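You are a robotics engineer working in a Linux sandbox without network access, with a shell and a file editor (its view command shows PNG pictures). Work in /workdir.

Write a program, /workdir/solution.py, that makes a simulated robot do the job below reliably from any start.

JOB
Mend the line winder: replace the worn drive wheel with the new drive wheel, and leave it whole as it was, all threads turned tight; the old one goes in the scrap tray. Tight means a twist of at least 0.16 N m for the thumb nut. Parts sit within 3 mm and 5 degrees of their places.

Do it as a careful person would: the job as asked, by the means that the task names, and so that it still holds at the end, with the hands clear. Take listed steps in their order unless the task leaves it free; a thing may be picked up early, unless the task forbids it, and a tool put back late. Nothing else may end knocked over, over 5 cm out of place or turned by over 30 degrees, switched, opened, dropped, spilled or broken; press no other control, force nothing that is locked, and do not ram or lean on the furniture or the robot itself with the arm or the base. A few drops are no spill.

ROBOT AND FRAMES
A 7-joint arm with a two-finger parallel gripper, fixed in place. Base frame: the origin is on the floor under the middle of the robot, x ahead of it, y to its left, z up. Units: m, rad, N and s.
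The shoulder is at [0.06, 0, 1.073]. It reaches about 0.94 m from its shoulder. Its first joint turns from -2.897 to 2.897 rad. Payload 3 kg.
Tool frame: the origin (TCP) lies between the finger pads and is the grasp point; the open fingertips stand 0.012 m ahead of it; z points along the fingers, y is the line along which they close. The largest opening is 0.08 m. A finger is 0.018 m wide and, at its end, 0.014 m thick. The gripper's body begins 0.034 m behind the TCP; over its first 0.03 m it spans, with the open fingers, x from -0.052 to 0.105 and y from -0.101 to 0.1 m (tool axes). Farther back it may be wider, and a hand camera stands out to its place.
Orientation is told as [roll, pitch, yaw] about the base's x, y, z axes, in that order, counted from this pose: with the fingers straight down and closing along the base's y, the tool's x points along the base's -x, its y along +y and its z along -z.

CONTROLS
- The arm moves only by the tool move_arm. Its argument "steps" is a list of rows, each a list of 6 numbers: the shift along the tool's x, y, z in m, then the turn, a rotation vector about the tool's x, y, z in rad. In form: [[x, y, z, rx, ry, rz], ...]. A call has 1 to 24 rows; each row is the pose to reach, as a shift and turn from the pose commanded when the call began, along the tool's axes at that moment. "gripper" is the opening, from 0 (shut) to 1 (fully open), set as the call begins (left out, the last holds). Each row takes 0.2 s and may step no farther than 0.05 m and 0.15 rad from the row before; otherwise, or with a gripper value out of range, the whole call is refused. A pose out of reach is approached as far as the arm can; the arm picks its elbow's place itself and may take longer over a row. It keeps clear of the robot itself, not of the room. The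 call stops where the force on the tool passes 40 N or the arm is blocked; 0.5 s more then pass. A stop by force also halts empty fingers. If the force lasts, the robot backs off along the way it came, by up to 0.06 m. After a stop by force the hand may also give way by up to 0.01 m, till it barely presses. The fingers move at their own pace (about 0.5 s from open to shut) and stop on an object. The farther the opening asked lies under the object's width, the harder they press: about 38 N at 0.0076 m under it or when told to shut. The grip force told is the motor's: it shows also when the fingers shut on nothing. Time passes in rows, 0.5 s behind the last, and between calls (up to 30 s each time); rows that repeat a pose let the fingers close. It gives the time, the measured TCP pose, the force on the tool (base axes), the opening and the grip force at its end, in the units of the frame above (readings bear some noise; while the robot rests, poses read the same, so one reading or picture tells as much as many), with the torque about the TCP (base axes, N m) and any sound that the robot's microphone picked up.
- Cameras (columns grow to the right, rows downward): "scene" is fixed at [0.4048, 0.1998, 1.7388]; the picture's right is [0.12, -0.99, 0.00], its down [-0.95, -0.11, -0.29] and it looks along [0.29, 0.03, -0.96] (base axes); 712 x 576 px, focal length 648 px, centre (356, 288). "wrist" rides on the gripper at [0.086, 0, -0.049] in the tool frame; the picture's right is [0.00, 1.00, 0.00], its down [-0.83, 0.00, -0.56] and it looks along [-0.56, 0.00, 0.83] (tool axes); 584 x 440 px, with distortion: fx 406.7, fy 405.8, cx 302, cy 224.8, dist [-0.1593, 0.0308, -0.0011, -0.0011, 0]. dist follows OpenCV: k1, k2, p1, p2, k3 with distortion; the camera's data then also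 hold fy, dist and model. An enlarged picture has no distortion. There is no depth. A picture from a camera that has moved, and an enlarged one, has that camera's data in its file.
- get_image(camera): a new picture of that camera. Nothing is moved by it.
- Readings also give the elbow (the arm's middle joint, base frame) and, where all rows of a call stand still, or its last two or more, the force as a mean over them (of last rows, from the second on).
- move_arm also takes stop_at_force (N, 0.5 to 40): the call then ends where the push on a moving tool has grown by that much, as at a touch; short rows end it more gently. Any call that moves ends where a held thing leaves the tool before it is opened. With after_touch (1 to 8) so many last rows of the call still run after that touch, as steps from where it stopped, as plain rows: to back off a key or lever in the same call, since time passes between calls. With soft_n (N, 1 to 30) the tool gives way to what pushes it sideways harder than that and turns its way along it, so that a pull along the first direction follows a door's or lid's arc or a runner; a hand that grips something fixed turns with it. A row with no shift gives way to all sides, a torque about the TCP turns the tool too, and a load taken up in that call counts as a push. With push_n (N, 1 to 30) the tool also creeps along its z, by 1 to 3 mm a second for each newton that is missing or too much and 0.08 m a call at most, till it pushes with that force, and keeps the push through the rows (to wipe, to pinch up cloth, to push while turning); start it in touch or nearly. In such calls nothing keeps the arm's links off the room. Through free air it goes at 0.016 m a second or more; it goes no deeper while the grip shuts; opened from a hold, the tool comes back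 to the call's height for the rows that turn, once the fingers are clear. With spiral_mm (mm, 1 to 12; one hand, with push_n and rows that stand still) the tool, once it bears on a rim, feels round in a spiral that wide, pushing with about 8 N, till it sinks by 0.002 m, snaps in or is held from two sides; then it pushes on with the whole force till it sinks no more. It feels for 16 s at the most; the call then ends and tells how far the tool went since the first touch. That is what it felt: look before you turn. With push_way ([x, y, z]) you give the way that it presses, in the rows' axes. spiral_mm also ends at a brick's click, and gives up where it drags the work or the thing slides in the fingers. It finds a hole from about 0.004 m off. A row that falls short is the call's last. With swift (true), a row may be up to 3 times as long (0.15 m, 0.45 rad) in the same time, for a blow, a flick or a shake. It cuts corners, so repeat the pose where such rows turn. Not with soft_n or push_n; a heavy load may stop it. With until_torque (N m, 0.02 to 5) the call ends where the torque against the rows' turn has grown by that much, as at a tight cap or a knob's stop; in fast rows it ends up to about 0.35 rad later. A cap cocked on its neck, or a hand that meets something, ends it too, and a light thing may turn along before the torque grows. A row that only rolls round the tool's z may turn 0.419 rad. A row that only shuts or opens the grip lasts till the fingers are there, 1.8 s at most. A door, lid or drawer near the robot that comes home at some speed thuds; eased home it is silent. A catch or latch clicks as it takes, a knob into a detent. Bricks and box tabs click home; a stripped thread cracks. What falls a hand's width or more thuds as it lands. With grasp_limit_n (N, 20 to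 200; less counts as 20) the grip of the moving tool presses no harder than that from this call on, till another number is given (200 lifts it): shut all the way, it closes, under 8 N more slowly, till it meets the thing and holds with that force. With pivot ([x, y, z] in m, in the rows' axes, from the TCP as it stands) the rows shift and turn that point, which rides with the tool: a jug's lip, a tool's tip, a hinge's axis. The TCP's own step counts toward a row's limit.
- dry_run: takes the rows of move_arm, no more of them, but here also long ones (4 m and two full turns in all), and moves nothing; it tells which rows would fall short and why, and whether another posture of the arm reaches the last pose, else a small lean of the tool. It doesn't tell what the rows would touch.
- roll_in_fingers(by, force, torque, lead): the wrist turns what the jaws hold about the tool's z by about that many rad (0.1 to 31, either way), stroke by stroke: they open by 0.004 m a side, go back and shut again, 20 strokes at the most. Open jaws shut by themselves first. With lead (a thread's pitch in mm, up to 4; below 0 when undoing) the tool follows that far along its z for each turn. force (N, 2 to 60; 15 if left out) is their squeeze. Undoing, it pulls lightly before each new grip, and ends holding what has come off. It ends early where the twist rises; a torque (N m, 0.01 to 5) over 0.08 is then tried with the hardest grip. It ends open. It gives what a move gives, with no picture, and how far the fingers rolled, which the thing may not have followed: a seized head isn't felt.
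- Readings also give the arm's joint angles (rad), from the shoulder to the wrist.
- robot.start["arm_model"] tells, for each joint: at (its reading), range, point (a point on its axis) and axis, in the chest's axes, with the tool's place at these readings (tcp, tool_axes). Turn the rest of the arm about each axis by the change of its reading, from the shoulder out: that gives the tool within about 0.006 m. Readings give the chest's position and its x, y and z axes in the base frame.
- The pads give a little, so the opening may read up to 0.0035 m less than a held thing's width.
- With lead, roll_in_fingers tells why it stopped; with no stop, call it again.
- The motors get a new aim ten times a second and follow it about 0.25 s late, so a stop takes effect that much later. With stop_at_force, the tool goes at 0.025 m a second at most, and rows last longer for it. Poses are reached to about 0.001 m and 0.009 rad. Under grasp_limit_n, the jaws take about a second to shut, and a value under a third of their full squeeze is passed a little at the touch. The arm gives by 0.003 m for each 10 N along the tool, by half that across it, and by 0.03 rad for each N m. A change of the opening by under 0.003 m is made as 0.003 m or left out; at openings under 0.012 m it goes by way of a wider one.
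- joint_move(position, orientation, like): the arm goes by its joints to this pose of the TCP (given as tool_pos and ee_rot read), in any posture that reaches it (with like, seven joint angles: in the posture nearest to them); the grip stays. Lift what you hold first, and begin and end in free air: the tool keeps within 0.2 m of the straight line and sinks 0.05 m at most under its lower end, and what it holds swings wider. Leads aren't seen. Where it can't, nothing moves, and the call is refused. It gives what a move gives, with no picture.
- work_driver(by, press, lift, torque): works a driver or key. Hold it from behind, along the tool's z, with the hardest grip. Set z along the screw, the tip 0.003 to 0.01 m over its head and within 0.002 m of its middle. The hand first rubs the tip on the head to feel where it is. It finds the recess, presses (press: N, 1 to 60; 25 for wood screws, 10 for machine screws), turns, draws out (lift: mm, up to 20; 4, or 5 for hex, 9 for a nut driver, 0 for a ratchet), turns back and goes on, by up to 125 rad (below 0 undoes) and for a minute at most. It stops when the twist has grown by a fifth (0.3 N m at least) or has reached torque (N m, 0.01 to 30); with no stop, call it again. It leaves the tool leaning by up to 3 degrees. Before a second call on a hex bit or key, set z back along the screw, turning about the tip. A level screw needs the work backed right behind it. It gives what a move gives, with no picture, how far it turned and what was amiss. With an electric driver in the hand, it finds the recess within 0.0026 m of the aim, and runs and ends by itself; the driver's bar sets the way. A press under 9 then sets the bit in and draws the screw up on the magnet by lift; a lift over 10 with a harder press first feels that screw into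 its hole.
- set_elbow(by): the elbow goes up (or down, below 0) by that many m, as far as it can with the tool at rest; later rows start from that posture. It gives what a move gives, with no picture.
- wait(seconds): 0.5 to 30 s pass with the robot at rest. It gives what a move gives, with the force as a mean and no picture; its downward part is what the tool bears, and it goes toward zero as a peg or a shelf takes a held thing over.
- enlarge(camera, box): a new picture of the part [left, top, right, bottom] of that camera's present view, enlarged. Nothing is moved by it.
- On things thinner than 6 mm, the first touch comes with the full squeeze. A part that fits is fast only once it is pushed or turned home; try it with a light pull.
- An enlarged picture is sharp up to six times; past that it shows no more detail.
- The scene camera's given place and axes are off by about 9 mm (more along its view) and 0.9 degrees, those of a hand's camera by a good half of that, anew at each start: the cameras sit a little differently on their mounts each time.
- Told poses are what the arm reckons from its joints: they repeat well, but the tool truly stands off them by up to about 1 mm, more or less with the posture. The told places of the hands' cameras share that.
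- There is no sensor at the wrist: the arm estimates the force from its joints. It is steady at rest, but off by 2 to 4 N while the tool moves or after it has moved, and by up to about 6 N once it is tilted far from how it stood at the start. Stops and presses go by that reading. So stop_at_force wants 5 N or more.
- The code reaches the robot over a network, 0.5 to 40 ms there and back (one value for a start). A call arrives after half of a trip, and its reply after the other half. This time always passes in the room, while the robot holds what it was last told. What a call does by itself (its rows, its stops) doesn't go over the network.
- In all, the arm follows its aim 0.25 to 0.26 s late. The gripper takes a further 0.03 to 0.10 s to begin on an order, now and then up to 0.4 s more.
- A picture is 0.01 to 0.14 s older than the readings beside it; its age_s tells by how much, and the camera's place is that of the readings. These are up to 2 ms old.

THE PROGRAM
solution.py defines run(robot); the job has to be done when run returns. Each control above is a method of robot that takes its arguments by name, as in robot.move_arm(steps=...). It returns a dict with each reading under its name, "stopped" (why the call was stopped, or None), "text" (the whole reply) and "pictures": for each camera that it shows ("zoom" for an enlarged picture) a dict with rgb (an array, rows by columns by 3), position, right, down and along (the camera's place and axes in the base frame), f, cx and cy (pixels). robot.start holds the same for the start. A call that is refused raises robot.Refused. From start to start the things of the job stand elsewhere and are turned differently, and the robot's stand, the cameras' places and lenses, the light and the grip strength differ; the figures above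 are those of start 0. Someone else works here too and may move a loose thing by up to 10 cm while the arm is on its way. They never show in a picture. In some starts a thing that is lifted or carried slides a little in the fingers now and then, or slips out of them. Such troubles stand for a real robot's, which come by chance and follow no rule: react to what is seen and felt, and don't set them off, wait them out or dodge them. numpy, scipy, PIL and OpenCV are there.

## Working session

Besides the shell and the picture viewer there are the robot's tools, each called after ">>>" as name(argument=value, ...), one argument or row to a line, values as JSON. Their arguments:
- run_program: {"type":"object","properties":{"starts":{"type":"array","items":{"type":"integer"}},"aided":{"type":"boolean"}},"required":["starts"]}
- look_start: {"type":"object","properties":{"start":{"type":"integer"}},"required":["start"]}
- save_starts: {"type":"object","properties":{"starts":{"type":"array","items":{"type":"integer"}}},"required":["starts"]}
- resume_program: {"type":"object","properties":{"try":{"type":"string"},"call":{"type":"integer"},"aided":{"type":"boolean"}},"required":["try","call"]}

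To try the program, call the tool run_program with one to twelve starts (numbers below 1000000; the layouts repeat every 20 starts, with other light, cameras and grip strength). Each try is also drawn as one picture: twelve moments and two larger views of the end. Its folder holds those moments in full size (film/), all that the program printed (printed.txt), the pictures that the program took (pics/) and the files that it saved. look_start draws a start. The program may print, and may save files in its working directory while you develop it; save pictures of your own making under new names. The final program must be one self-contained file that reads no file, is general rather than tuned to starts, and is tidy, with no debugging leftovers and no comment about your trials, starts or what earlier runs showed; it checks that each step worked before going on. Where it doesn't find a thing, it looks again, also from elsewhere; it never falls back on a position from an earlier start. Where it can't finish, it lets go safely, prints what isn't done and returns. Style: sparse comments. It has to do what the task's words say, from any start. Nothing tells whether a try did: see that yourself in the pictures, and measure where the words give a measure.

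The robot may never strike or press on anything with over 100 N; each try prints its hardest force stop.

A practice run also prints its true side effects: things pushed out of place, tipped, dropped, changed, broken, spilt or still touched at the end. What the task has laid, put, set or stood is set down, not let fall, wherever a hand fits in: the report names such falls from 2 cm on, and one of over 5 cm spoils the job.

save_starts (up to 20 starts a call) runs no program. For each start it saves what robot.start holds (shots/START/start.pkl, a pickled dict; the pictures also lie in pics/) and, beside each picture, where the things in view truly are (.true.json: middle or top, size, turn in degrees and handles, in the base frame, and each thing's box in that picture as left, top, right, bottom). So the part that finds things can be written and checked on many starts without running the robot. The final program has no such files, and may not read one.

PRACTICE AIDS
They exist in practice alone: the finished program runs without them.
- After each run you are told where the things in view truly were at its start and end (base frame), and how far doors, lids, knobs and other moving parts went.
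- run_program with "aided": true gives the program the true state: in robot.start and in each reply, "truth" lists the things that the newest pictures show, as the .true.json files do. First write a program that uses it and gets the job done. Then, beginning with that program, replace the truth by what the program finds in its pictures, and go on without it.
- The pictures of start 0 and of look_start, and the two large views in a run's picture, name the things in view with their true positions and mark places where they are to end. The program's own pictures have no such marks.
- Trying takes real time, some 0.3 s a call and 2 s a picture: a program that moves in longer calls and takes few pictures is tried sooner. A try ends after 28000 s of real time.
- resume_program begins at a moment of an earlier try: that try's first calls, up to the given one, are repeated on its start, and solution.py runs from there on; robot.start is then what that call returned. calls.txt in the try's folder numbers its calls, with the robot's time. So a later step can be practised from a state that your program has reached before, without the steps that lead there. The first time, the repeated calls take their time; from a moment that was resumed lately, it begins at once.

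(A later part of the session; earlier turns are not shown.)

```bash
cd /workdir; cat src/c_vision.py
```

```text
# ---------------------------------------------------------------- pictures

WOOD = np.array([.17, -.31])        # log red/green and log blue/green of the bench


def sample(image, uv):
    uv = np.asarray(uv, np.float32)
    return cv2.remap(image, uv[..., 0], uv[..., 1], cv2.INTER_LINEAR, borderMode=cv2.BORDER_REPLICATE)


def axes_of(picture):
    u, _, vt = np.linalg.svd(np.array([picture['right'], picture['down'], picture['along']], float).T)
    return u @ vt


class View:
    """A picture with its camera's geometry; a wrist picture also knows the tool's pose."""

    def __init__(self, picture, tool=None, mount=None, opening=0.0, tint=(0.0, 0.0)):
        self.rgb = np.asarray(picture['rgb'])
        self.size = np.array(self.rgb.shape[1::-1])
        self.f = np.array([picture['f'], picture.get('fy', picture['f'])])
        self.centre = np.array([picture['cx'], picture['cy']]) - 0.5
        self.dist = np.array(picture.get('dist', np.zeros(5)), float)
        self.eye, self.R = np.array(picture['position'], float), axes_of(picture)
        self.smooth = cv2.GaussianBlur(self.rgb.astype(np.float32), (0, 0), 0.7)
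        self.clear = np.ones(self.rgb.shape[:2], np.uint8)
        self.tool, self.tint, self.cache = tool, tint, {}
        if tool is not None:
            self.mount_on(mount)
            self.mask_fingers(opening)

    def mount_on(self, mount):
        p, R = self.tool
        self.eye, self.R = p + R @ mount[0], R @ mount[1]

    def mask_fingers(self, opening):
        p, R = self.tool
        for side in (-1, 1):
            for ys, zs in (((0, .016), (-.008, .0125)), ((.009, .022), (-.016, -.004))):
                corners = grid((-.0105, .0105), side * (opening / 2 + np.array(ys)), zs)
                hull = cv2.convexHull(self.project(p + corners @ R.T).round().astype(np.int32))
                cv2.fillConvexPoly(self.clear, hull, 0)
        self.clear = cv2.erode(self.clear, np.ones((5, 5), np.uint8))

    def project(self, points):
        q = (points - self.eye) @ self.R
        depth = np.maximum(q[..., 2], 1e-3)
        x, y = q[..., 0] / depth, q[..., 1] / depth
        r2 = np.minimum(x * x + y * y, 1.5)
        k1, k2, p1, p2, k3 = self.dist
        gain = 1 + r2 * (k1 + r2 * (k2 + r2 * k3))
        bent = [x * gain + 2 * p1 * x * y + p2 * (r2 + 2 * x * x), y * gain + p1 * (r2 + 2 * y * y) + 2 * p2 * x * y]
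        return np.clip(np.stack(bent, -1) * self.f + self.centre, -1e4, 1e4)

    def onto_plane(self, uv, z):
        K = np.array([[self.f[0], 0, self.centre[0]], [0, self.f[1], self.centre[1]], [0, 0, 1]])
        xy = cv2.undistortPoints(np.asarray(uv, float).reshape(-1, 1, 2), K, self.dist).reshape(-1, 2)
        rays = np.c_[xy, np.ones(len(xy))] @ self.R.T
        return self.eye + rays * ((z - self.eye[2]) / np.minimum(rays[:, 2], -1e-3))[:, None]

    def read(self, image, uv):
        px = np.clip(np.rint(uv).astype(int), 0, self.size - 1)
        return image[px[..., 1], px[..., 0]]

    def shows(self, uv):
        return ((uv > 3) & (uv < self.size - 4)).all(-1) & (self.read(self.clear, uv) > 0)

    def chroma(self):
        r, g, b = np.moveaxis(self.smooth + 8, 2, 0)
        return np.log(r / g) - self.tint[0], np.log(b / g) - self.tint[1]

    def balance(self, bench_points):
        """Takes out the camera's colour cast, judging by the wood of the bench."""
        uv = self.project(bench_points)
        self.tint = self.tint + np.median([self.read(c, uv[self.shows(uv)]) for c in self.chroma()], 1) - WOOD
        self.cache.clear()
        return self.tint

    def colour(self, name):
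        if name not in self.cache:
            red, blue = self.chroma()
            light = self.smooth.max(2) + 8
            wood = (abs(red - WOOD[0]) < .12) & (abs(blue - WOOD[1]) < .15) & (red + blue < -.03)
            level = np.percentile(light[wood], 60) if wood.mean() > .02 else 150
            self.cache.update(
                wood=wood, grey=(abs(red - .03) < .12) & (abs(blue) < .17),
                green=(red < -.08) & (blue < -.12), magenta=(red > .45) & (blue > .1),
                orange=(red > .5) & (blue < -.3),
                gold=(abs(red - .22) < .3) & ((blue < -.55) | (light > 250) & (blue < -.1)),
                black=(abs(red - .03) < .13) & (blue > -.17) & (light < .55 * level),
                dull=(abs(red - .05) < .15) & (blue > -.24) & (light < .8 * level))
        return self.cache[name] & (self.clear > 0)

    def blobs(self, name, size, count):
        """The pixels around which this colour is densest."""
        density, found = cv2.GaussianBlur(self.colour(name).astype(np.float32), (0, 0), size / 2), []
        while len(found) < count and density.max() > .1:
            found.append(cv2.minMaxLoc(density)[3])
            cv2.circle(density, found[-1], int(1.5 * size), 0, -1)
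        return np.array(found, float).reshape(-1, 2)

    def ridges(self):
        """Edge strength for eight directions of the normal, spread over a few pixels."""
        if 'ridges' not in self.cache:
            gx, gy = (cv2.Sobel(self.smooth, cv2.CV_32F, *d) / 8 for d in ((1, 0), (0, 1)))
            scale = .1 * (self.smooth.mean(2) + 30)
            maps = [norm(gx * np.cos(a) + gy * np.sin(a)) / scale for a in np.arange(8) * np.pi / 8]
            maps = [np.clip(maps[k] - 1.5 * maps[(k + 4) % 8] - .15, 0, 1).astype(np.float32) for k in range(8)]
            spread = np.ones((5, 5), np.uint8)
            self.cache['ridges'] = np.stack([cv2.GaussianBlur(cv2.dilate(m, spread), (0, 0), 1.5) for m in maps])
        return self.cache['ridges']

    def hidden(self, points, bodies):
        hit = ~self.shows(self.project(points))
        for body in bodies:
            start = body.to_own(points)
            way = body.to_own(self.eye) - start
            rise = np.where(abs(way[:, 2]) < 1e-9, 1e-9, way[:, 2])
            nearest = -(start[:, :2] * way[:, :2]).sum(1) / ((way[:, :2] ** 2).sum(1) + 1e-12)
            for r, z0, z1 in body.shape.solids:
                a, b = (z0 + 4e-4 - start[:, 2]) / rise, (z1 - 4e-4 - start[:, 2]) / rise
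                first, last = np.maximum(np.minimum(a, b), 0), np.minimum(np.maximum(a, b), 1)
                t = np.clip(nearest, first, last)
                hit |= (first < last) & (norm(start[:, :2] + t[:, None] * way[:, :2]) < r - 4e-4)
        return hit

    def outline(self, body, others=()):
        """The visible edge points of a body in its own frame, and their normals in the picture."""
        lines = [circle(r, z, int(np.clip(r * 2500, 24, 120))) for r, z in body.shape.rings]
        eye = body.to_own(self.eye)
        for r, z0, z1 in body.shape.solids:
            if z1 - z0 > .008 and norm(eye[:2]) > 2 * r:
                heights = np.arange(z0 + .002, z1 - .001, .002)
                for side in (-1, 1):
                    at = r * heading(bearing(eye) + side * np.arccos(r / norm(eye[:2])))
                    lines.append((at + heights[:, None] * Z, np.tile(Z, (len(heights), 1))))
        points, along = (np.concatenate(a) for a in zip(*lines))
        keep = ~self.hidden(body.to_world(points), [body, *others])
        points, along = points[keep], along[keep]
        t = unit(self.project(body.to_world(points + 1e-4 * along)) - self.project(body.to_world(points)))
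        return points, np.stack([-t[:, 1], t[:, 0]], 1)

    def painted(self, body, others=()):
        points = body.to_world(np.concatenate([circle(r, z, 20)[0] for r, z in body.shape.skin]))
        return self.project(points[~self.hidden(points, [body, *others])])

    def seek(self, uv, normals, reach):
        """The offset of the best edge along each normal, and how far it can be trusted."""
        if not len(uv):
            return np.zeros(0), np.zeros(0)
        steps = np.arange(-reach - 1, reach + 1.01, .5)
        across = uv[:, None] + steps[None, :, None] * normals[:, None]
        along = np.stack([normals[:, 1], -normals[:, 0]], 1)[:, None]
        profile = sum(sample(self.smooth, across + k * along) for k in (-1.5, 0, 1.5)) / 3
        g, steps = norm(profile[:, 2:] - profile[:, :-2]), steps[2:-2]
        peaks = (g[:, 1:-1] >= g[:, 2:]) & (g[:, 1:-1] > g[:, :-2])
        merit = peaks * np.sqrt(g[:, 1:-1]) * np.exp(-.5 * (steps / reach) ** 2)
        k, i = merit.argmax(1), np.arange(len(uv))
        a, b, c = g[i, k], g[i, k + 1], g[i, k + 2]
        offset = steps[k] + .25 * np.clip((c - a) / (2 * b - a - c + 1e-9), -1, 1)
        contrast = b / (profile.mean((1, 2)) + 30)
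        return offset, np.clip((contrast - .02) / .06, 0, 1) * peaks.any(1)


# ---------------------------------------------------------------- fitting shapes to pictures

def adjust(views, build, x, sigma, reaches, others=()):
    """Tunes x, held near its first value by sigma, till the bodies build(x) lie on the pictures' edges."""
    prior, sigma = np.array(x, float), np.asarray(sigma, float)
    x = prior.copy()
    for reach in reaches:
        bodies, marks = build(x), []
        for view, (k, body) in itertools.product(views, enumerate(bodies)):
            points, normals = view.outline(body, [*others, *(b for b in bodies if b is not body)])
            uv = view.project(body.to_world(points))
            offset, trust = view.seek(uv, normals, reach)
            marks.append((view, k, points, normals * trust[:, None], uv + offset[:, None] * normals))

        def misfit(x):
            now = build(x)
            gaps = [((v.project(now[k].to_world(p)) - to) * n).sum(1) for v, k, p, n, to in marks]
            return np.r_[np.concatenate(gaps) * 4 / reach, (x - prior) / sigma]

        x = least_squares(misfit, x, x_scale=sigma, loss='cauchy', max_nfev=4).x
    build(x)
    return x


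def agreement(views, body, others=()):
    """How well a body matches the pictures' edges and colours, from 0 to 1."""
    edges, paint = [], []
    for view in views:
        points, normals = view.outline(body, others)
        offset, trust = view.seek(view.project(body.to_world(points)), normals, 2.5)
        edges.append(trust * np.exp(-(offset / 1.3) ** 2))
        paint.append(view.read(view.colour(body.shape.paint), view.painted(body, others)))
    edges, paint = np.concatenate(edges), np.concatenate(paint)
    return edges.sum() / max(len(edges), 40) * min(1.0, .3 + (paint.sum() + 1) / (len(paint) + 2))


def best_shift(views, body, shifts, others=()):
    """Among the shifts of a body, the one that roughly suits the pictures best: (merit, body)."""
    edges, paint, n_edges, n_paint = 0, 0, 0, 0
    for view in views:
        points, normals = (a[::2] for a in view.outline(body, others))
        slide = (view.project(body.pos + shifts) - view.project(body.pos))[:, None]
        px = np.clip(np.rint(view.project(body.to_world(points)) + slide).astype(int), 0, view.size - 1)
        bins = np.rint(bearing(normals) * 8 / np.pi).astype(int) % 8
        spots = view.painted(body, others)
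        edges = edges + view.ridges()[bins, px[..., 1], px[..., 0]].sum(1)
        paint = paint + view.read(view.colour(body.shape.paint), spots + slide).sum(1)
        n_edges, n_paint = n_edges + len(bins), n_paint + len(spots)
    merit = edges / max(n_edges, 20) + .5 * paint / max(n_paint, 8)
    return merit.max(), body.moved(shifts[merit.argmax()])


def polish(views, body, sigma, others=(), axes=np.eye(3)):
    """Refines a body; sigma bounds three shifts and three turns along the given axes: (agreement, body)."""
    def build(x):
        return [Body(body.shape, body.pos + axes @ x[:3], turn(axes @ x[3:]) @ body.axis)]

    fitted, = build(adjust(views, build, np.zeros(6), sigma, (6, 4, 3, 2), others))
    return agreement(views, fitted, others), fitted


def match(views, guesses, shifts, sigma, others=(), axes=np.eye(3), tries=3):
    """The guess that, shifted and refined, agrees best with the pictures: (agreement, body)."""
    rough = sorted((best_shift(views, guess, shifts, others) for guess in guesses), key=lambda m: -m[0])
    return max((polish(views, body, sigma, others, axes) for _, body in rough[:tries]), key=lambda m: m[0])


def share(views, points, colour, bodies=()):
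    """For each point, the share of the pictures showing it that show this colour there; nan if none shows it."""
    row, hits, seen = points.reshape(-1, 3), 0, 0
    for view in views:
        shown = ~view.hidden(row, bodies)
        hits, seen = hits + (shown & view.read(view.colour(colour), view.project(row))), seen + shown
    return (hits / np.where(seen > 0, seen, np.nan)).reshape(points.shape[:-1])


def find_crank(view):
    """The point of the bench under the green disc, from the disc's outline and size; or None."""
    mask = cv2.morphologyEx(view.colour('green').astype(np.uint8), cv2.MORPH_OPEN, np.ones((5, 5), np.uint8))
    contours, _ = cv2.findContours(mask, cv2.RETR_EXTERNAL, cv2.CHAIN_APPROX_NONE)
    chance, found = np.random.default_rng(0), []
    for contour in sorted(contours, key=cv2.contourArea)[-4:]:
        rim = view.onto_plane(contour, view.eye[2] - 1)
        triples = rim[chance.integers(len(rim), size=(300, 3)), :2]
        system = np.concatenate([2 * triples, np.ones((300, 3, 1))], -1)
        middles = (np.linalg.pinv(system) @ (triples ** 2).sum(-1, keepdims=True))[:, :2, 0]
        radii = norm(triples[:, 0] - middles) + 1e-6
        on_rim = abs(norm(rim[:, :2] - middles[:, None]) - radii[:, None]) < 1.5 / view.f[0]
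        k = on_rim.sum(1).argmax()
        top = view.eye + np.r_[middles[k] - view.eye[:2], -1] * CRANK.radius / radii[k]
        if .5 < top[2] < 1.1:
            guess = standing(CRANK, top - Z * (CRANK.seat + CRANK.height))
            found.append(polish([view], guess, [.02, .02, .02, 1e-4, 1e-4, 1e-4]))
    score, crank = max(found, key=lambda m: m[0], default=(0, None))
    return crank.foot - Z * CRANK.seat if score > .3 else None
```

```bash
cd /workdir; cat src/d_arm.py src/e_bench.py
```

```text
# ---------------------------------------------------------------- the arm

def wrist_of(poses):
    """The middle of the wrist joint, and by how much the arm falls short of it."""
    z = attitude(poses[..., 3:])[..., 2]
    flange = poses[..., :3] - .207 * z
    home = SHOULDER - flange
    wrist = flange + .088 * unit(home - (home * z).sum(-1, keepdims=True) * z)
    return wrist, norm(wrist - SHOULDER) - .711


def within_reach(poses):
    poses = np.array(poses)
    for _ in range(3):
        poses[..., :3] -= unit(flat(poses[..., :3] - SHOULDER)) * np.maximum(wrist_of(poses)[1], 0)[..., None]
    return poses


def off_middle(poses):
    return abs(poses[..., 3] - bearing(poses[..., :3] - SHOULDER) - YAW_MIDDLE)


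def between(a, b, pace):
    n = int(max(norm(b[:3] - a[:3]) / pace, abs(b[3:] - a[3:]).sum() / .11)) + 1
    return a + (b - a) * np.arange(1, n + 1)[:, None] / n


def hand_balls(opening):
    """The hand as balls in the tool's frame: middles and radii."""
    finger = np.r_[grid((-.009, 0, .009), (0, .014), (.012, .002)), grid((-.0105, .0105), (.002, .026), (-.01, -.022))]
    finger = finger + Y * opening / 2
    camera = grid(*[(-.021, 0, .021)] * 3) @ [[-.56, 0, .83], [0, 1, 0], [-.83, 0, -.56]] + [.091, 0, -.068]
    points = np.r_[finger, finger * [1, -1, 1], camera, grid((-.019, 0, .019), span(.102, .0085), [-.034]),
                   grid((-.025, .025), span(.102, .017), (-.05, -.07, -.095)),
                   grid((-.056, -.043, -.03), span(.017, .0085), (-.043, -.063, -.082))]
    link = grid([0], [0], (-.13, -.17, -.21, -.26))
    return np.r_[points, link], np.r_[np.zeros(len(points)), np.full(len(link), .055)]


class Arm:
    def __init__(self, robot):
        self.robot, self.held, self.grip, self.tint = robot, None, 0.0, np.zeros(2)
        self.note(robot.start)
        camera = robot.start['pictures']['wrist']
        self.mount = self.R.T @ (camera['position'] - self.p), self.R.T @ axes_of(camera)

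    def note(self, reply):
        self.p, self.R = np.array(reply['tool_pos']), attitude(reply['ee_rot'][::-1])
        self.pose, self.width = pose_of(self.p, self.R), reply['grip_width']
        return reply['stopped'] or ''

    @property
    def load(self):
        return self.held.moved(self.p, self.R)

    def rows(self, poses):
        turns = Rotation.from_matrix(self.R.T @ attitude(poses[:, 3:])).as_rotvec()
        return np.c_[(poses[:, :3] - self.p) @ self.R, turns].tolist()

    def move(self, rows, **options):
        """Runs one call and tells whether it ended at a touch that was asked for."""
        stopped = self.note(self.robot.move_arm(steps=rows, **options))
        if self.held and ('left the tool' in stopped or self.width < self.grip - .006):
            raise Slipped
        if stopped and 'as was asked' not in stopped and 'spiral_mm' not in options:
            raise Blocked(stopped)
        return bool(stopped)

    def go(self, *poses, pace=.035, **options):
        path = np.concatenate([between(a, b, pace) for a, b in zip([self.pose, *poses], poses)])
        path = within_reach(path)
        for part in np.array_split(path, (len(path) + 23) // 24):
            if self.move(self.rows(part), **options):
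                return True
        return False

    def settle(self, pose):
        for _ in range(2):
            if norm(pose[:3] - self.p) > .0003:
                self.move(self.rows(between(self.pose, pose, .02)[[-1, -1]]))

    def rise(self, by, **options):
        return self.go(shifted(self.pose, Z * by), **options)

    def can_reach(self, *poses):
        path = np.concatenate([between(a, b, 1.0) for a, b in zip([self.pose, *poses], poses)])
        keep = np.unique(np.linspace(0, len(path) - 1, 12).round().astype(int))
        return 'fall short' not in self.robot.dry_run(steps=self.rows(within_reach(path[keep])))['text']

    def open(self, width):
        self.held = None
        self.move([[0] * 6] * 2, gripper=float(min(width / .08, 1)))

    def shut(self):
        self.move([[0] * 6] * 3, gripper=0)
        self.grip = self.width

    def look(self):
        picture = self.robot.get_image(camera='wrist')['pictures']['wrist']
        return View(picture, (self.p, self.R), self.mount, self.width, self.tint)

    def viewpoint(self, target, distance, yaw, pitch):
        """The pose from which the camera looks at the target."""
        R = attitude([yaw, pitch, 0])
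        return within_reach(pose_of(target - R @ (self.mount[0] + distance * self.mount[1][:, 2]), R))


# ---------------------------------------------------------------- the bench

class Bench:
    """What is known of the bench and the things on it."""
    CELL = .005

    def __init__(self, spindle, crank):
        self.spindle, self.level, self.tip = spindle, spindle[2], spindle[2] + SPINDLE.height
        self.along = unit(flat(crank - spindle))
        self.back = np.cross(self.along, Z) * np.sign(np.cross(self.along, Z) @ (spindle - SHOULDER))
        self.board = Box(spindle + self.along * BOARD_MIDDLE + Z * BOARD_SIZE[2] / 2,
                         turn(Z * bearing(self.along)), BOARD_SIZE)
        self.crank = standing(CRANK, crank)
        self.fixtures = [self.crank, standing(SPINDLE, spindle)]
        self.obstacles = [self.board, standing(FITTINGS, crank)]
        self.parts = {shape: standing(shape, spindle) for shape in STACK}
        self.tray = None
        steps = span(.55, self.CELL)
        self.cells = spindle + steps[:, None, None] * self.along + steps[None, :, None] * self.back

    def bodies(self, but=None):
        return self.fixtures + [body for shape, body in self.parts.items() if shape is not but]

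    def on_spindle(self, body):
        return norm(flat(body.pos - self.spindle)) < .004 and body.upright

    def in_tray(self, point, margin=0.0):
        return abs((point - self.tray.pos) @ self.tray.R)[:2].max() < TRAY_WIDTH / 2 - margin

    def ground(self, point):
        """The height of what a loose thing would rest on there."""
        if norm(flat(point - self.crank.pos)) < CRANK.radius:
            return self.level + CRANK.seat + CRANK.height
        if self.board.gap(flat(point) + Z * self.board.pos[2]) < 0:
            return self.level + BOARD_SIZE[2]
        return self.level + (TRAY_FLOOR if self.tray and self.in_tray(point) else 0)

    def settled(self, body):
        """A part that seems to stand nearly upright on a flat place stands so exactly."""
        ground = self.ground(body.pos)
        if body.upright and abs(body.foot[2] - ground) < .005:
            return Body(body.shape, body.pos).set_on(ground)
        return body

    def gaps(self, points, radii):
        """For each row of balls, the least distance to the bench and to each thing on it."""
        walls = [Box(self.tray.pos + self.tray.R @ heading(a) * (TRAY_WIDTH / 2 - .002),
                     self.tray.R @ turn(Z * a), np.array([.004, TRAY_WIDTH, TRAY_HEIGHT]))
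                 for a in around(4) if self.tray]
        gaps = [points[..., 2] - self.level] + [thing.gap(points) for thing in self.bodies() + self.obstacles + walls]
        return np.stack([(gap - radii).min(-1) for gap in gaps], -1)

    def find_knob(self, views):
        def dark(knob):
            middle = knob.to_world(grid(span(.004, .004), span(.004, .004), (.003, .012, .02, .03, .038)))
            return np.nanmean(share(views, middle, 'green') + share(views, middle, 'wood'))

        base = self.crank.foot - Z * CRANK.seat
        self.fixtures.append(min((standing(KNOB, base + KNOB_ARM * heading(a)) for a in around(72)), key=dark))

    def find_tray(self, views, bodies):
        """Looks for a grey square of the tray's size with something else around it."""
        grey = np.nan_to_num(2 * share(views, self.cells + Z * TRAY_HEIGHT * .8, 'grey', bodies) - 1)
        steps, fits = span(.11, self.CELL), []
        offsets = steps[:, None, None] * self.along + steps[None, :, None] * self.back
        for angle in around(48)[:12]:
            out = abs(offsets @ turn(Z * angle)).max(-1) - TRAY_WIDTH / 2
            inside, border = out < 0, (out > .002) & (out < .022)
            merit = cv2.filter2D(grey, -1, inside / inside.sum() - border / border.sum())
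            fits.append((merit.max(), angle, self.cells.reshape(-1, 3)[merit.argmax()]))
        merit, angle, place = max(fits, key=lambda fit: fit[0])
        if merit > 1.1:
            self.tray = Box(place + Z * TRAY_HEIGHT / 2, turn(Z * angle), np.array([TRAY_WIDTH, TRAY_WIDTH, TRAY_HEIGHT]))
        return merit > 1.1

    def find_card(self, views):
        """The instruction card leans back from the front edge of the pale patch behind the winder."""
        pale = (share(views, self.cells, 'grey', self.bodies()) > .3) & ((self.cells - self.spindle) @ self.back > 0)
        if self.tray:
            pale &= self.tray.gap(self.cells) > .02
        patches, count = ndimage.label(ndimage.binary_opening(pale, np.ones((3, 3))))
        sizes = np.bincount(patches.ravel())[1:]
        if not count or sizes.max() < 80:
            return
        points = self.cells[patches == sizes.argmax() + 1]
        backs = heading(bearing(self.back) + span(.7, .02))
        depths = points @ backs.T
        front = depths < depths.min(0) + .012
        k = front.sum(0).argmax()
        back, side = backs[k], np.cross(backs[k], Z)
        steps = np.median(points[front[:, k]] @ side) + span(CARD_WIDTH, self.CELL)
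        line = back * depths[:, k].min() + steps[:, None] * side + Z * self.level
        stretches, _ = ndimage.label(~(share(views, line + back * .01, 'wood', self.bodies()) > .9))
        first, last = line[stretches == stretches[len(line) // 2]][[0, -1]]
        up = back * np.sin(CARD_LEAN) + Z * np.cos(CARD_LEAN)
        self.obstacles.append(Box((first + last) / 2 + up * CARD_HEIGHT / 2, np.c_[side, up, np.cross(side, up)],
                                  np.array([max(norm(last - first), CARD_WIDTH) + .01, CARD_HEIGHT, .02])))

    def map_room(self, views):
        """For each cell of bare bench, the room around it and its distance from the bench's edge."""
        bare = share(views, self.cells, 'wood', self.bodies()) > .45
        specks, _ = ndimage.label(~bare, np.ones((3, 3)))
        room = ndimage.distance_transform_edt(bare | (np.bincount(specks.ravel()) < 8)[specks]) * self.CELL
        areas, _ = ndimage.label(room > .02)
        top = np.isin(areas, areas[(areas > 0) & (self.board.gap(self.cells) < .04)])
        if not top.any():
            raise Trouble('no free place on the bench')
        outline = cv2.convexHull(cv2.findNonZero(top.astype(np.uint8)))
        whole = cv2.fillConvexPoly(np.zeros(top.shape, np.uint8), outline, 1)
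        self.room, self.inland = room * top, ndimage.distance_transform_edt(whole) * self.CELL + .02

    def spots(self, shape, near):
        """Free places for a part, with their costs: close by, clear of the other parts and of the edge."""
        cells, room, inland = (a[::4, ::4] for a in (self.cells, self.room, self.inland))
        cost = norm(flat(cells - near)) + 1.5 * np.maximum(.11 - inland, 0)
        for other in self.parts.values():
            apart = norm(flat(cells - other.pos))
            room = np.minimum(room, apart - other.shape.radius - .012)
            cost += 1.5 * np.maximum((.14 if {shape, other.shape} == {SPOOL, NEW} else .07) - apart, 0)
        free = room > shape.radius + .012
        return cells[free], cost[free]
```

```bash
cd /workdir; cat src/f_job.py
```

```text
# ---------------------------------------------------------------- the job

FINGER_ROOM, MARGIN = .022, .012
STILL = 1e-4
# Turn from the arm's bearing, pitch and height over the spindle's tip.
CALIBRATION_VIEWS = ((3.1, .7, .07), (2.4, 0, .045), (1.2, 0, .1), (0, 0, .045), (0, -.4, .06), (-1.3, .3, .09),
                     (-1.3, 0, .045))


class Job:
    def __init__(self, robot):
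        self.robot, self.arm, self.bench = robot, Arm(robot), None
        self.last_seen = {}

    # ------------------------------------------------------------ moving among the things

    def gaps(self, poses, opening, load=None):
        points, radii = hand_balls(opening)
        if load:
            points, radii = np.r_[points, load.hull], np.r_[radii, np.zeros(len(load.hull))]
        points = poses[:, None, :3] + points @ attitude(poses[:, 3:]).transpose(0, 2, 1)
        return self.bench.gaps(np.concatenate([points, wrist_of(poses)[0][:, None]], 1), np.r_[radii, .07])

    def route(self, goal):
        """Up, across and down, at the lowest height that keeps the hand and its load clear."""
        start = self.arm.pose
        for z in max(start[2], goal[2]) + np.arange(0, .25, .0125):
            up, over = (shifted(pose, Z * (z - pose[2])) for pose in (start, goal))
            if self.gaps(within_reach(between(up, over, .012)), self.arm.width, self.arm.held).min() > MARGIN:
                break
        return up, over, goal

    def travel(self, goal):
        self.arm.go(*self.route(goal), pace=.02 if self.arm.held else .035)

    def choose(self, poses, costs, opening, lifts=(0, .025, .06), least=0.0):
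        """The index of the cheapest pose that the arm reaches from above with room to spare, or None."""
        short = wrist_of(poses)[1]
        costs = costs + 2 * np.maximum(short + .015, 0) + .05 * np.maximum(off_middle(poses) - 2.4, 0)
        costs += .004 * abs(poses[:, 3] - self.arm.pose[3])
        fit = np.flatnonzero((short < .001) & (off_middle(poses) < YAW_SWING))
        fit = fit[costs[fit].argsort()]
        for batch in np.array_split(fit, len(fit) // 150 + 1) if len(fit) else ():
            gaps = np.min([self.gaps(shifted(poses[batch], Z * lift), opening) for lift in lifts], 0)
            ranks = (costs[batch] + 200 * (np.maximum(.02 - gaps, 0) ** 2).sum(1)).argsort()
            for k in batch[ranks][gaps[ranks].min(1) > least][:6]:
                if self.arm.can_reach(shifted(poses[k], Z * .1), poses[k]):
                    return k
        return None

    def view_of(self, target, distance, pitch):
        options = grid(distance + np.array([0, .05, .12]), around(18))
        poses = np.array([self.arm.viewpoint(target, d, yaw, pitch) for d, yaw in options])
        k = self.choose(poses, options[:, 0], self.arm.width, lifts=(0, .03), least=MARGIN)
        if k is not None:
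            self.travel(poses[k])
        return self.arm.look()

    # ------------------------------------------------------------ the survey

    def overview(self, target):
        arm = self.arm
        pose = arm.viewpoint(target, .38, bearing(target - SHOULDER) + np.pi, rad(27))
        arm.go(shifted(pose, Z * max(arm.p[2] - pose[2], 0)), pose)
        return arm.look()

    def sightings(self):
        """Guesses at the crank's place: from the first pictures, then from a sweep of the hand's camera."""
        arm = self.arm
        for picture in self.robot.start['pictures'].values():
            yield find_crank(View(picture))
        height, ahead = arm.p[2] + .05, bearing(arm.p - SHOULDER)
        for side in ahead + np.array([0, .6, 1.2, -.6, -1.2]):
            arm.go(pose_of(flat(SHOULDER) + .5 * heading(side) + Z * height, attitude([side, 0, 0])))
            yield find_crank(arm.look())
            yield find_crank(View(self.robot.get_image(camera='scene')['pictures']['scene']))

    def find_winder(self):
        for guess in self.sightings():
            view = None if guess is None else self.overview(guess)
            crank = view and find_crank(view)
            if crank is None:
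                continue
            self.arm.tint = view.balance(crank + np.concatenate([circle(r, 0, 60)[0] for r in (.12, .14, .16)]))
            places = crank + CRANK_GAP * heading(around(180))
            merits = [sum(best_shift([view], standing(shape, p), np.zeros((1, 3)))[0] for shape in (SPOOL, NUT))
                      for p in places]
            if max(merits) > 1:
                return view, places[np.argmax(merits)], crank
        raise Trouble('the line winder was not found')

    def calibrate(self, views, spindle, crank):
        """Fits the camera's mount and the winder's place to all pictures at once."""
        offset, R = self.arm.mount

        def build(x):
            self.arm.mount = offset + x[:3], R @ turn(x[3:6])
            for view in views:
                view.mount_on(self.arm.mount)
            return [standing(shape, x[6:9]) for shape in STACK[1:]] + [standing(CRANK, np.r_[x[9:], x[8]])]

        x = adjust(views, build, np.r_[np.zeros(6), spindle, crank[:2]], [.005] * 3 + [.01] * 8,
                   (30, 22, 16, 12, 8, 5, 3, 2))
        bodies = build(x)
        good = min(agreement(views, body, [b for b in bodies if b is not body]) for body in bodies) > .3
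        return good, x[6:9], np.r_[x[9:], x[8]]

    def survey(self):
        view, spindle, crank = self.find_winder()
        along = unit(crank - spindle)
        views = [view, self.overview(spindle + .3 * along), self.overview(spindle - .15 * along)]
        for twist in (0, .25):
            for side, pitch, height in CALIBRATION_VIEWS:
                R = attitude([bearing(spindle - SHOULDER) + side + twist, pitch, 0])
                self.arm.go(pose_of(spindle + Z * (SPINDLE.height + height), R))
                views.append(self.arm.look())
            good, spindle, crank = self.calibrate(views, spindle, crank)
            if good:
                break
        else:
            raise Trouble('the parts on the spindle were not recognised')
        bench = self.bench = Bench(spindle, crank)
        bench.find_knob(views)
        bench.find_tray(views[:3], bench.bodies())
        bench.find_card(views[:4])
        bench.map_room(views[:4])
        self.last_seen[NEW] = spindle - .15 * along
        for score, wheel in self.candidates(NEW, views[:3])[:1]:
            if score > .4 and wheel.upright:
                bench.parts[NEW] = bench.settled(wheel)

    # ------------------------------------------------------------ finding loose parts

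    def candidates(self, shape, views):
        """Where a part may lie, by pictures from afar: (agreement, body), the best first."""
        bench, found = self.bench, []
        others = bench.bodies(but=shape)
        axes = [Z, *heading(around(12))] + ([] if shape.two_way else [-Z])
        for view in views:
            size = view.f[0] * shape.radius / (view.eye[2] - bench.level)
            for uv in view.blobs(shape.paint, size, 8):
                ground = bench.ground(view.onto_plane(uv, bench.level + .04)[0])
                place = view.onto_plane(uv, ground + shape.height / 2)[0]
                guesses = [Body(shape, place, axis).set_on(ground) for axis in axes]
                found.append(match([view], guesses, grid(span(.022, .002), span(.022, .002), [0]),
                                   [.003, .003, .004, .1, .1, .1], others, tries=2))
            found.append(polish([view], standing(shape, bench.spindle), [.001] * 3 + [STILL] * 3, others))
        return sorted((f for f in found if self.plausible(f[1])), key=lambda f: -f[0])

    def plausible(self, body):
        things = self.bench.bodies(but=body.shape) + self.bench.obstacles[2:]
        clash = min(thing.gap(body.pos[None])[0] for thing in things) < .003
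        return body.lowest > self.bench.level - .006 and (not clash or self.bench.on_spindle(body))

    def examine(self, guess):
        """The whole pose of a part, from two close pictures: (agreement, body)."""
        shape = guess.shape
        views = [self.view_of(guess.pos, .18, pitch) for pitch in (rad(40), 0)]
        tilts = rad([30, 60, 90] if shape.two_way else [30, 60, 90, 120, 150])
        axes = [Z, -Z, *(heading(a) * np.sin(tilt) + Z * np.cos(tilt) for tilt, a in grid(tilts, around(12)))]
        guesses = [guess] + [Body(shape, guess.pos, axis) for axis in axes]
        shifts = grid(span(.008, .002), span(.008, .002), span(.012, .003))
        others, sigma = self.bench.bodies(but=shape), [.003] * 3 + [.2] * 3
        _, body = match(views, guesses, shifts, sigma, others, tries=6)
        score, body = polish(views, body, sigma, others)
        axis = -body.axis if shape.two_way and body.axis[2] < 0 else body.axis
        return score, self.bench.settled(Body(shape, body.pos, axis))

    def search(self, shape):
        bench, tried = self.bench, []
        hint = flat(self.last_seen[shape]) + Z * bench.level
        for along, back in ((0, 0), (-.2, 0), (.2, 0), (0, .1), (0, -.1), (.4, 0), (-.35, 0), (0, 0)):
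            view = self.view_of(hint + along * bench.along + back * bench.back, .33, rad(30))
            for score, guess in self.candidates(shape, [view])[:2]:
                if score > .25 and all(norm(guess.pos - p) > .004 for p in tried):
                    tried.append(guess.pos)
                    score, body = self.examine(guess)
                    if score > .35 and self.plausible(body):
                        return body
        raise Trouble(f'the {shape.name} was not found')

    def locate(self, shape):
        if shape not in self.bench.parts:
            self.bench.parts[shape] = self.search(shape)
        return self.bench.parts[shape]

    def confirm(self, shape, height=.0007):
        """Looks whether a part is still about where it is believed to be, and refines its place."""
        body = self.bench.parts.pop(shape)
        self.last_seen[shape] = body.pos
        score, body = match([self.arm.look()], [body], grid(span(.012, .001), span(.012, .001), [0]),
                            [.003, .003, height, .01, .01, .01], self.bench.bodies())
        if score < .3:
            raise Blocked(f'the {shape.name} is not where it was')
        self.bench.parts[shape] = body
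        return body

    def check_grip(self):
        """Measures how the held part sits in the fingers."""
        arm = self.arm
        guesses = [arm.load.moved(Z * slide) for slide in (0, -.003, -.006, -.01, -.014, .003)]
        score, body = match([arm.look()], guesses, grid(span(.004, .001), [0], span(.004, .001)) @ arm.R.T,
                            [.002, .0005, .002, .01, .06, .01], self.bench.bodies(), arm.R)
        if score > .25:
            arm.held = body.seen_from(arm.p, arm.R)

    # ------------------------------------------------------------ picking up and setting down

    def working_grips(self, body):
        """Poses that hold a part as it is held on the spindle."""
        shape, frame = body.shape, frame_on(body.axis)
        R = frame @ attitude(grid(around(48), [shape.lean], [0]))
        point = body.foot + body.axis * shape.hold[0]
        return pose_of(point - R[..., 2] * (.002 if shape.lean else 0), R)

    def other_grips(self, body):
        """Poses that hold a part anyhow, each with the tilt that is left when it is set down again."""
        options = grid(bearing(body.axis) + around(24), around(72) - np.pi, (0, .004, .008))
        spin, lean, back = options.T
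        R = frame_on(body.axis) @ attitude(np.c_[spin, lean, np.zeros(len(spin))])
        poses = pose_of(body.foot + body.axis * body.shape.waist[0] - R[..., 2] * back[:, None], R)
        if body.shape.two_way:
            lean = (lean + np.pi / 2 - rad(8)) % np.pi - np.pi / 2 + rad(8)
        left = abs(lean - np.clip(lean, rad(-28), rad(45)))
        easy = (abs(poses[:, 4] - rad(8)) < rad(52)) & (abs(poses[:, 5]) < rad(25))
        return poses[easy], (left + .03 * abs(poses[:, 4]) + .1 * abs(poses[:, 5]) + 4 * back)[easy]

    def plan_grip(self, body):
        """(pose, width between the fingers, whether it is the working grip)."""
        shape = body.shape
        poses = self.working_grips(body)
        poses = poses[(abs(poses[:, 4] - shape.lean) < rad(25)) & (abs(poses[:, 5]) < rad(20))]
        if len(poses) and body.axis[2] > 0:
            middle = .02 * off_middle(poses) if shape is NUT and self.bench.on_spindle(body) else 0
            k = self.choose(poses, middle + np.zeros(len(poses)), shape.hold[1] + FINGER_ROOM, least=-.0005)
            if k is not None:
                return poses[k], shape.hold[1], True
        poses, costs = self.other_grips(body)
        k = self.choose(poses, costs, shape.waist[1] + FINGER_ROOM, least=.001)
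        if k is None:
            raise Trouble(f'the {shape.name} lies where the hand cannot take it')
        return poses[k], shape.waist[1], False

    def pick(self, body):
        arm, bench, shape = self.arm, self.bench, body.shape
        pose, width, self.handy = self.plan_grip(body)
        threaded = bench.on_spindle(body)
        arm.open(width + FINGER_ROOM)
        for height in (max(.05, bench.tip + .03 - pose[2]) if threaded else .06, .02):
            if height > .02:
                self.travel(shifted(pose, Z * height))
            elif arm.go(shifted(pose, Z * height), pace=.005, stop_at_force=7):
                raise Blocked('the hand met something on its way down')
            seen = self.confirm(shape)
            pose, body = shifted(pose, flat(seen.pos - body.pos)), seen
            arm.settle(shifted(pose, Z * height))
        if arm.go(pose, pace=.003, stop_at_force=6) and arm.p[2] > pose[2] + .002:
            del bench.parts[shape]
            raise Blocked('the fingers met something')
        if threaded and shape is NUT:
            self.unscrew()
        arm.shut()
        del bench.parts[shape]
        if abs(arm.grip - width) > .003:
            arm.open(width + FINGER_ROOM)
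            raise Blocked(f'the fingers missed the {shape.name}')
        if threaded and shape is NUT:
            body = Body(NUT, arm.p - Z * (NUT.hold[0] - NUT.height / 2))
        held = body.seen_from(arm.p, arm.R)
        arm.held = Body(shape, held.pos * [1, 0, 1], unit(held.axis * [1, 0, 1]))
        if threaded and arm.rise(bench.tip + .015 - arm.load.lowest, pace=.005, stop_at_force=15):
            raise Blocked(f'the {shape.name} sticks on the spindle')
        if not threaded:
            arm.rise(.025, pace=.008)
        self.check_grip()

    def unscrew(self):
        for _ in range(6):
            stopped = self.arm.note(self.robot.roll_in_fingers(by=-31, force=20, torque=.5, lead=-THREAD_PITCH))
            if 'come off' in stopped:
                return
        raise Blocked('the thumb nut does not come off')

    def lower(self, to):
        """Lowers the load till it touches something; gives how far above the given height it then is."""
        arm = self.arm
        free = arm.load.lowest - to - .006
        if not (free > .002 and arm.rise(-free, pace=.005, stop_at_force=6)):
            arm.rise(to - .005 - arm.load.lowest, pace=.0015, stop_at_force=5)
        self.check_grip()
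        return arm.load.lowest - to

    def release(self, rest):
        arm, shape = self.arm, self.arm.held.shape
        self.bench.parts[shape] = body = arm.load.set_on(rest)
        arm.open(arm.grip + FINGER_ROOM)
        arm.rise(max(.05, self.bench.tip + .03 - arm.p[2]) if self.bench.on_spindle(body) else .05, pace=.012)
        self.confirm(shape)

    def placings(self, feet, pitches):
        """Poses that put the load's lowest point at the given places, and the load's tilt in each."""
        held = self.arm.held
        options = grid(np.arange(len(feet)), around(36), pitches)
        which, R = options[:, 0].astype(int), attitude(np.c_[options[:, 1:], np.zeros(len(options))])
        under = flat(R @ held.pos) + Z * (R[:, 2] @ held.hull.T).min(1)[:, None]
        axis = R @ held.axis
        return pose_of(feet[which] - under, R), which, tilt_of(abs(axis) if held.shape.two_way else axis)

    def level_pitch(self):
        """The pitch at which the load stands upright."""
        axis = self.arm.held.axis
        if self.arm.held.shape.two_way and axis[2] > 0:
            axis = -axis
        return np.arctan2(axis[0], -axis[2])

    def set_down(self, feet, costs):
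        arm = self.arm
        pitch = self.level_pitch()
        pitches = [pitch] if self.handy else np.unique(np.clip(pitch, *rad([[-42, -36, -30, -24], [56, 50, 44, 38]])))
        poses, which, tilts = self.placings(feet, pitches)
        k = self.choose(poses, costs[which] + tilts, arm.grip + FINGER_ROOM, least=-.002 if self.handy else .002)
        if k is None:
            raise Trouble(f'there is no place to set the {arm.held.shape.name} down')
        rest = feet[which[k], 2]
        self.travel(shifted(poses[k], Z * .03))
        if self.lower(rest) > .004:
            self.bench.room[norm(flat(self.bench.cells - arm.load.pos)) < .05] = 0
            raise Blocked('something is in the way')
        self.release(rest)

    def park(self):
        self.set_down(*self.bench.spots(self.arm.held.shape, self.arm.p if self.handy else self.bench.spindle))

    def look_for_tray(self):
        bench = self.bench
        hint = bench.spindle + .3 * bench.along if bench.tray is None else bench.tray.pos
        for along in (0, -.12, .12, -.45):
            target = flat(hint) + Z * bench.level + along * bench.along
            view = self.view_of(target - .04 * unit(flat(target - SHOULDER)), .3, LEAN)
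            if bench.find_tray([view], bench.bodies() + ([self.arm.load] if self.arm.held else [])):
                return
        raise Trouble('the scrap tray was not found')

    def scrap(self):
        self.look_for_tray()
        self.set_down(flat(self.bench.tray.pos)[None] + Z * (self.bench.level + TRAY_FLOOR), np.zeros(1))

    def thread_on(self):
        """Lowers the load over the spindle onto its seat."""
        arm, bench, shape = self.arm, self.bench, self.arm.held.shape
        rest = bench.level + (THREAD_START if shape is NUT else shape.seat)
        poses, _, _ = self.placings(flat(bench.spindle)[None] + Z * rest, [self.level_pitch()])
        k = self.choose(poses, .02 * off_middle(poses) * (shape is NUT), arm.grip + FINGER_ROOM, least=-.004)
        if k is None:
            raise Trouble('the hand cannot get at the spindle')
        self.travel(shifted(poses[k], Z * (bench.tip + .018 - rest)))
        self.check_grip()
        R = attitude([poses[k, 3], self.level_pitch(), 0])
        foot = arm.held.pos - arm.held.axis * np.sign((R @ arm.held.axis)[2]) * shape.height / 2
        over = pose_of(flat(bench.spindle) + Z * (bench.tip + .006) - R @ foot, R)
        arm.go(over, pace=.005)
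        arm.settle(over)
        if arm.rise(max(rest - .003, bench.tip - .012) - arm.load.lowest, pace=.0015, stop_at_force=5):
            if arm.load.lowest > bench.tip - .005:
                arm.move([[0] * 6] * 6, push_n=7, spiral_mm=5, push_way=(arm.R.T @ -Z).tolist())
        if self.lower(rest) > .003:
            raise Blocked(f'the {shape.name} does not go down the spindle')
        self.release(rest)

    def back_off(self):
        arm = self.arm
        bottom = min(arm.p[2] - .015, arm.load.lowest if arm.held else np.inf)
        near = norm(flat(arm.p - self.bench.spindle)) < .06
        try:
            arm.rise(max(.04, self.bench.tip + .015 - bottom if near else 0), pace=.008, stop_at_force=20)
        except (Slipped, Blocked):
            pass

    def bring(self, shape, deliver, arrived):
        """Takes a part from wherever it is to where it belongs, starting anew after each mishap."""
        arm = self.arm
        for _ in range(14):
            try:
                if not arm.held:
                    body = self.locate(shape)
                    if arrived(body):
                        return
                    self.pick(body)
                deliver() if self.handy else self.park()
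            except Slipped:
                print(f'The {shape.name} slipped from the fingers.')
                self.last_seen[shape], arm.held = arm.load.pos, None
                self.back_off()
            except Blocked as reason:
                print(f'Trying again: {reason}.')
                self.back_off()
        raise Trouble(f'the {shape.name} could not be put in its place')

    # ------------------------------------------------------------ the steps

    def parked(self, body):
        return body.upright and body.lowest < self.bench.level + .003

    def scrapped(self, body):
        return self.bench.in_tray(body.pos, .015) and body.lowest < self.bench.level + TRAY_FLOOR + .004

    def seated(self, body):
        rest = THREAD_START if body.shape is NUT else body.shape.seat
        return self.bench.on_spindle(body) and body.lowest < self.bench.level + rest + .003

    def tighten(self):
        arm, bench = self.arm, self.bench
        nut = bench.parts[NUT]
        pose = pose_of(flat(bench.spindle) + Z * (nut.foot[2] + NUT.hold[0]), attitude([arm.pose[3], 0, 0]))
        self.travel(shifted(pose, Z * .02))
        arm.go(pose, pace=.003, stop_at_force=6)
        arm.settle(pose)
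        for _ in range(5):
            if 'torque' in arm.note(self.robot.roll_in_fingers(by=31, force=15, torque=.25, lead=THREAD_PITCH)):
                break
        arm.rise(.05, pace=.012)
        bench.parts[NUT] = standing(NUT, bench.spindle)
        self.confirm(NUT, .003)

    def mend(self):
        self.survey()
        for shape in (NUT, DISC, SPOOL):
            self.bring(shape, self.park, self.parked)
        self.bring(WORN, self.scrap, self.scrapped)
        for shape in (NEW, SPOOL, DISC, NUT):
            self.bring(shape, self.thread_on, self.seated)
        self.tighten()
        self.arm.rise(.1)


def run(robot):
    try:
        Job(robot).mend()
    except Trouble as reason:
        print('Not done:', reason)
```

```bash
cd /workdir; cat dev/trace.py; echo ------; cat dev/lg; echo -----; cat dev/lib.py; ls dev runs; echo; cat dev/t9.py
```

```text
import pickle, sys, time, traceback
_log = open('log.txt', 'w'); _state = dict(t=0, truth={}, shots=[], depth=0, calls=0)
def L(*a): print('%5.0f #%d' % (_state['t'], _state['calls']), '  ' * _state['depth'], *a, file=_log, flush=True)
def _f(v, n=3): return '[' + ' '.join(('%.' + str(n) + 'f') % x for x in v) + ']'
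def _b(b):
    T = _state['truth'].get(b.shape.name)
    e = '' if not T else ' err' + _f((b.pos - T['centre']) * 1e3, 1) + ' ttilt %s' % T.get('tilt')
    return '%s %s tilt %.0f%s' % (b.shape.name.split()[0], _f(b.pos, 4), np.degrees(tilt_of(b.axis)), e)
def _s(x):
    if isinstance(x, Body): return _b(x)
    if isinstance(x, Shape): return x.name
    if isinstance(x, np.ndarray): return _f(x.ravel()) if x.size < 7 else 'arr%d' % len(x)
    if isinstance(x, (tuple, list)): return '(' + ', '.join(_s(y) for y in x[:4]) + ')'
    if isinstance(x, float): return '%.4f' % x
    return str(x)[:30] if isinstance(x, (str, int, bool, np.integer, np.bool_, type(None))) else ''
class _Robot:
    def __init__(s, r): s.r = r; s.start = r.start; s.Refused = r.Refused
    def __getattr__(s, n):
        def call(**k):
            o = getattr(s.r, n)(**k); _state['calls'] += 1
            if 'time_s' in o: _state['t'] = o['time_s']
            if n == 'get_image': _state['truth'] = {t['name']: t for t in o.get('truth', [])}
            tail = o['text'].split('chest axes')[-1].split('\n', 1)[1:] if 'chest axes' in o['text'] else ''
            if n == 'dry_run' and 'short' in o['text']: L('DRY', o['text'][:150])
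            elif n not in ('get_image', 'dry_run') and (o.get('stopped') or tail or n != 'move_arm' or 'until_torque' in k):
                L('!', n, o['tool_pos'], o['ee_rot'], 'F', o['contact_force'], 'T', o['ft_torque'], 'w', o['grip_width'], str(tail)[:230])
            return o
        return call
def _wrap(cls, name, brief=False):
    f = getattr(cls, name) if cls else globals()[name]
    def g(*a, **k):
        args = a[1:] if cls else ()
        if not brief: L(name, *[_s(x) for x in args]); _state['depth'] += 1
        try: r = f(*a, **k)
        except Exception as e:
            if not brief: _state['depth'] -= 1
            L(name, 'RAISED', type(e).__name__, e); raise
        if not brief: _state['depth'] -= 1
        if r is not None and not (name == 'match' and _state.get('quiet')): L(name, '->', _s(r))
        return r
    setattr(cls, name, g) if cls else globals().__setitem__(name, g)
_cand = Job.candidates
def _c(*a):
    _state['quiet'] = True; r = _cand(*a); _state['quiet'] = False; return r
Job.candidates = _c
for n in 'survey search examine pick park scrap thread_on tighten back_off'.split(): _wrap(Job, n)
for n in 'candidates plan_grip lower calibrate'.split(): _wrap(Job, n, True)
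_wrap(None, 'match', True)
_look = Arm.look
def _l(self):
    v = _look(self)
    _state['shots'].append(dict(pose=self.pose, w=self.width, mount=self.mount, tint=self.tint, truth=_state['truth'], call=_state['calls'], tag=sys._getframe(1).f_code.co_name, held=None if not self.held else (self.held.shape.name, self.held.pos, self.held.axis)))
    pickle.dump(_state['shots'], open('shots.pkl', 'wb')); return v
Arm.look = _l
_run = run
def run(robot):
    try: _run(_Robot(robot))
    except Exception: L(traceback.format_exc()); raise
    L('END')
------
#!/bin/bash
# usage: lg run from to
sed 's/stopped: //; s/the force on the tool changed by as much as was asked.*/TOUCH/; s/; the commanded pose.*//; s/ T \[[^]]*\]//; s/ ttilt/ tt/g; s/would fall short: //' runs/$1/log.txt | awk -v a=${2:-0} -v b=${3:-99999} '$1>=a && $1<=b' | cut -c1-${4:-170}
-----
import glob,pickle,json,time
for f in sorted(glob.glob('/workdir/src/*.py')): exec(compile(open(f).read(),f,'exec'))
def overlay(view,bodies,half=90,K=3,centre=None):
    im=cv2.resize(view.rgb,None,fx=K,fy=K,interpolation=cv2.INTER_CUBIC)
    for b in bodies:
        P,_=view.outline(b,[o for o in bodies if o is not b])
        for p in view.project(b.to_world(P)): cv2.circle(im,tuple(int(round(a)) for a in (p+.5)*K-.5),1,(0,255,255),-1)
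    c=view.project(bodies[0].pos) if centre is None else centre
    c=np.clip(c,half,view.size-half)
    return cv2.getRectSubPix(im,(int(2*half*K),int(2*half*K)),tuple(float(a) for a in c*K))
def sheet(ims,cols,name='/workdir/pics/a.png'):
    h=max(i.shape[0] for i in ims); w=max(i.shape[1] for i in ims)
    W=np.zeros((h*((len(ims)+cols-1)//cols),w*cols,3),np.uint8)
    for k,i in enumerate(ims): W[(k//cols)*h:(k//cols)*h+i.shape[0],(k%cols)*w:(k%cols)*w+i.shape[1]]=i
    cv2.imwrite(name,W[:,:,::-1])
import os
from PIL import Image
def load(run,mount=None):
    """the wrist views of a run, in order"""
    SH=pickle.load(open(run+'/shots.pkl','rb')); out=[]
    files=sorted((f for f in glob.glob(run+'/pics/*_wrist.png') if not os.path.basename(f).startswith('000')),key=lambda f:int(os.path.basename(f).split('_')[0]))
    for s,f in zip(SH,files):
        pic=json.load(open(f[:-4]+'.json')); pic['rgb']=np.array(Image.open(f).convert('RGB'))
        v=View(pic,(s['pose'][:3],attitude(s['pose'][3:])),mount or s['mount'],s['w'],s.get('tint',np.zeros(2))); v.shot=s; v.file=f; out.append(v)
    return out
np.set_printoptions(suppress=True,precision=4,linewidth=160)
SHAPES={s.name:s for s in (NUT,DISC,SPOOL,NEW,WORN)}
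dev:
base.py
cal0.pkl
cal8.pkl
e0.npy
e1.npy
e1.py
e2.py
e3.py
e4.py
e5.py
e6.py
lg
lib.py
meas.py
meas2.py
mont.py
s1.py
s2.py
sh.py
src_old
t1.py
t2.py
t3.py
t4.py
t5.py
t6.py
t7.py
t8.py
t9.py
trace.py
vis.py

runs:
002_start0
003_start2
004_start0
005_start1
005_start3
005_start4
005_start5
005_start6
005_start7
005_start8
005_start9
006_start0
007_start0
008_start1
008_start10
008_start13
008_start15
008_start16
008_start17
008_start18
008_start19
008_start3
008_start4
008_start6
008_start9
009_start0
009_start13
009_start16
009_start19
010_start16
011_start18

exec(open('dev/lib.py').read())
import collections,sys
np.set_printoptions(precision=2)
VS=[v for r in sorted(glob.glob('runs/009_*')) for v in load(r)[10:]]
rows=collections.defaultdict(list); col=collections.defaultdict(list)
for v in VS:
    for n,T in v.shot['truth'].items():
        if n not in SHAPES or T.get('tilt',0)>1: continue
        sh=SHAPES[n]; b=Body(sh,np.array(T['centre'])); d=norm(b.pos-v.eye)
        others=[Body(SHAPES[m],np.array(t['centre'])) for m,t in v.shot['truth'].items() if m in SHAPES and m!=n]
        if not v.shows(v.project(b.pos+Z*sh.height/2)): continue
        uv=v.painted(b,others)
        if len(uv)>10:
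            red,blue=v.chroma(); v.colour('wood'); light=v.smooth.max(2)+8; lev=np.percentile(light[v.cache['wood']],60) if v.cache['wood'].mean()>.02 else 150
            col[n].append(np.c_[v.read(red,uv),v.read(blue,uv),v.read(light,uv)/lev,v.read(v.colour(sh.paint),uv)])
        if d>.2: continue
        # height is known for resting parts: fit only x, y
        if v.shot['held'] and v.shot['held'][0]==n: continue
        q,b=polish([v],b,[.002,.002,1e-5,1e-4,1e-4,1e-4],others)
        if q<.5: continue
        for k,(r,z) in enumerate(sh.rings):
            P,T_=circle(r,z,90); W=b.to_world(P); ok=~v.hidden(W,[b]+others)
            if ok.sum()<5: continue
            uv=v.project(W[ok]); t=unit(v.project(W[ok]+1e-4*T_[ok])-uv); nn=np.stack([-t[:,1],t[:,0]],1)
            off,w=v.seek(uv,nn,3); dr=((v.project(W[ok]+1e-3*unit(flat(P[ok])))-uv)*nn).sum(1); dz=((v.project(W[ok]+1e-3*Z)-uv)*nn).sum(1)
            rows[n,k].append(np.c_[dr,dz,off][w>.5])
for (n,k),o in sorted(rows.items()):
    o=np.concatenate(o)
    if len(o)<20: continue
    r_=least_squares(lambda d:np.r_[o[:,:2]@d-o[:,2],d*2],[0,0],loss='cauchy',f_scale=.5)
    print(n,SHAPES[n].rings[k],r_.x,len(o),np.median(abs(r_.fun)).round(2))
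for n,c in col.items():
    c=np.concatenate(c); print(n,len(c),*np.percentile(c[:,:3],[5,25,50,75,95],axis=0).T,c[:,3].mean().round(2))
```

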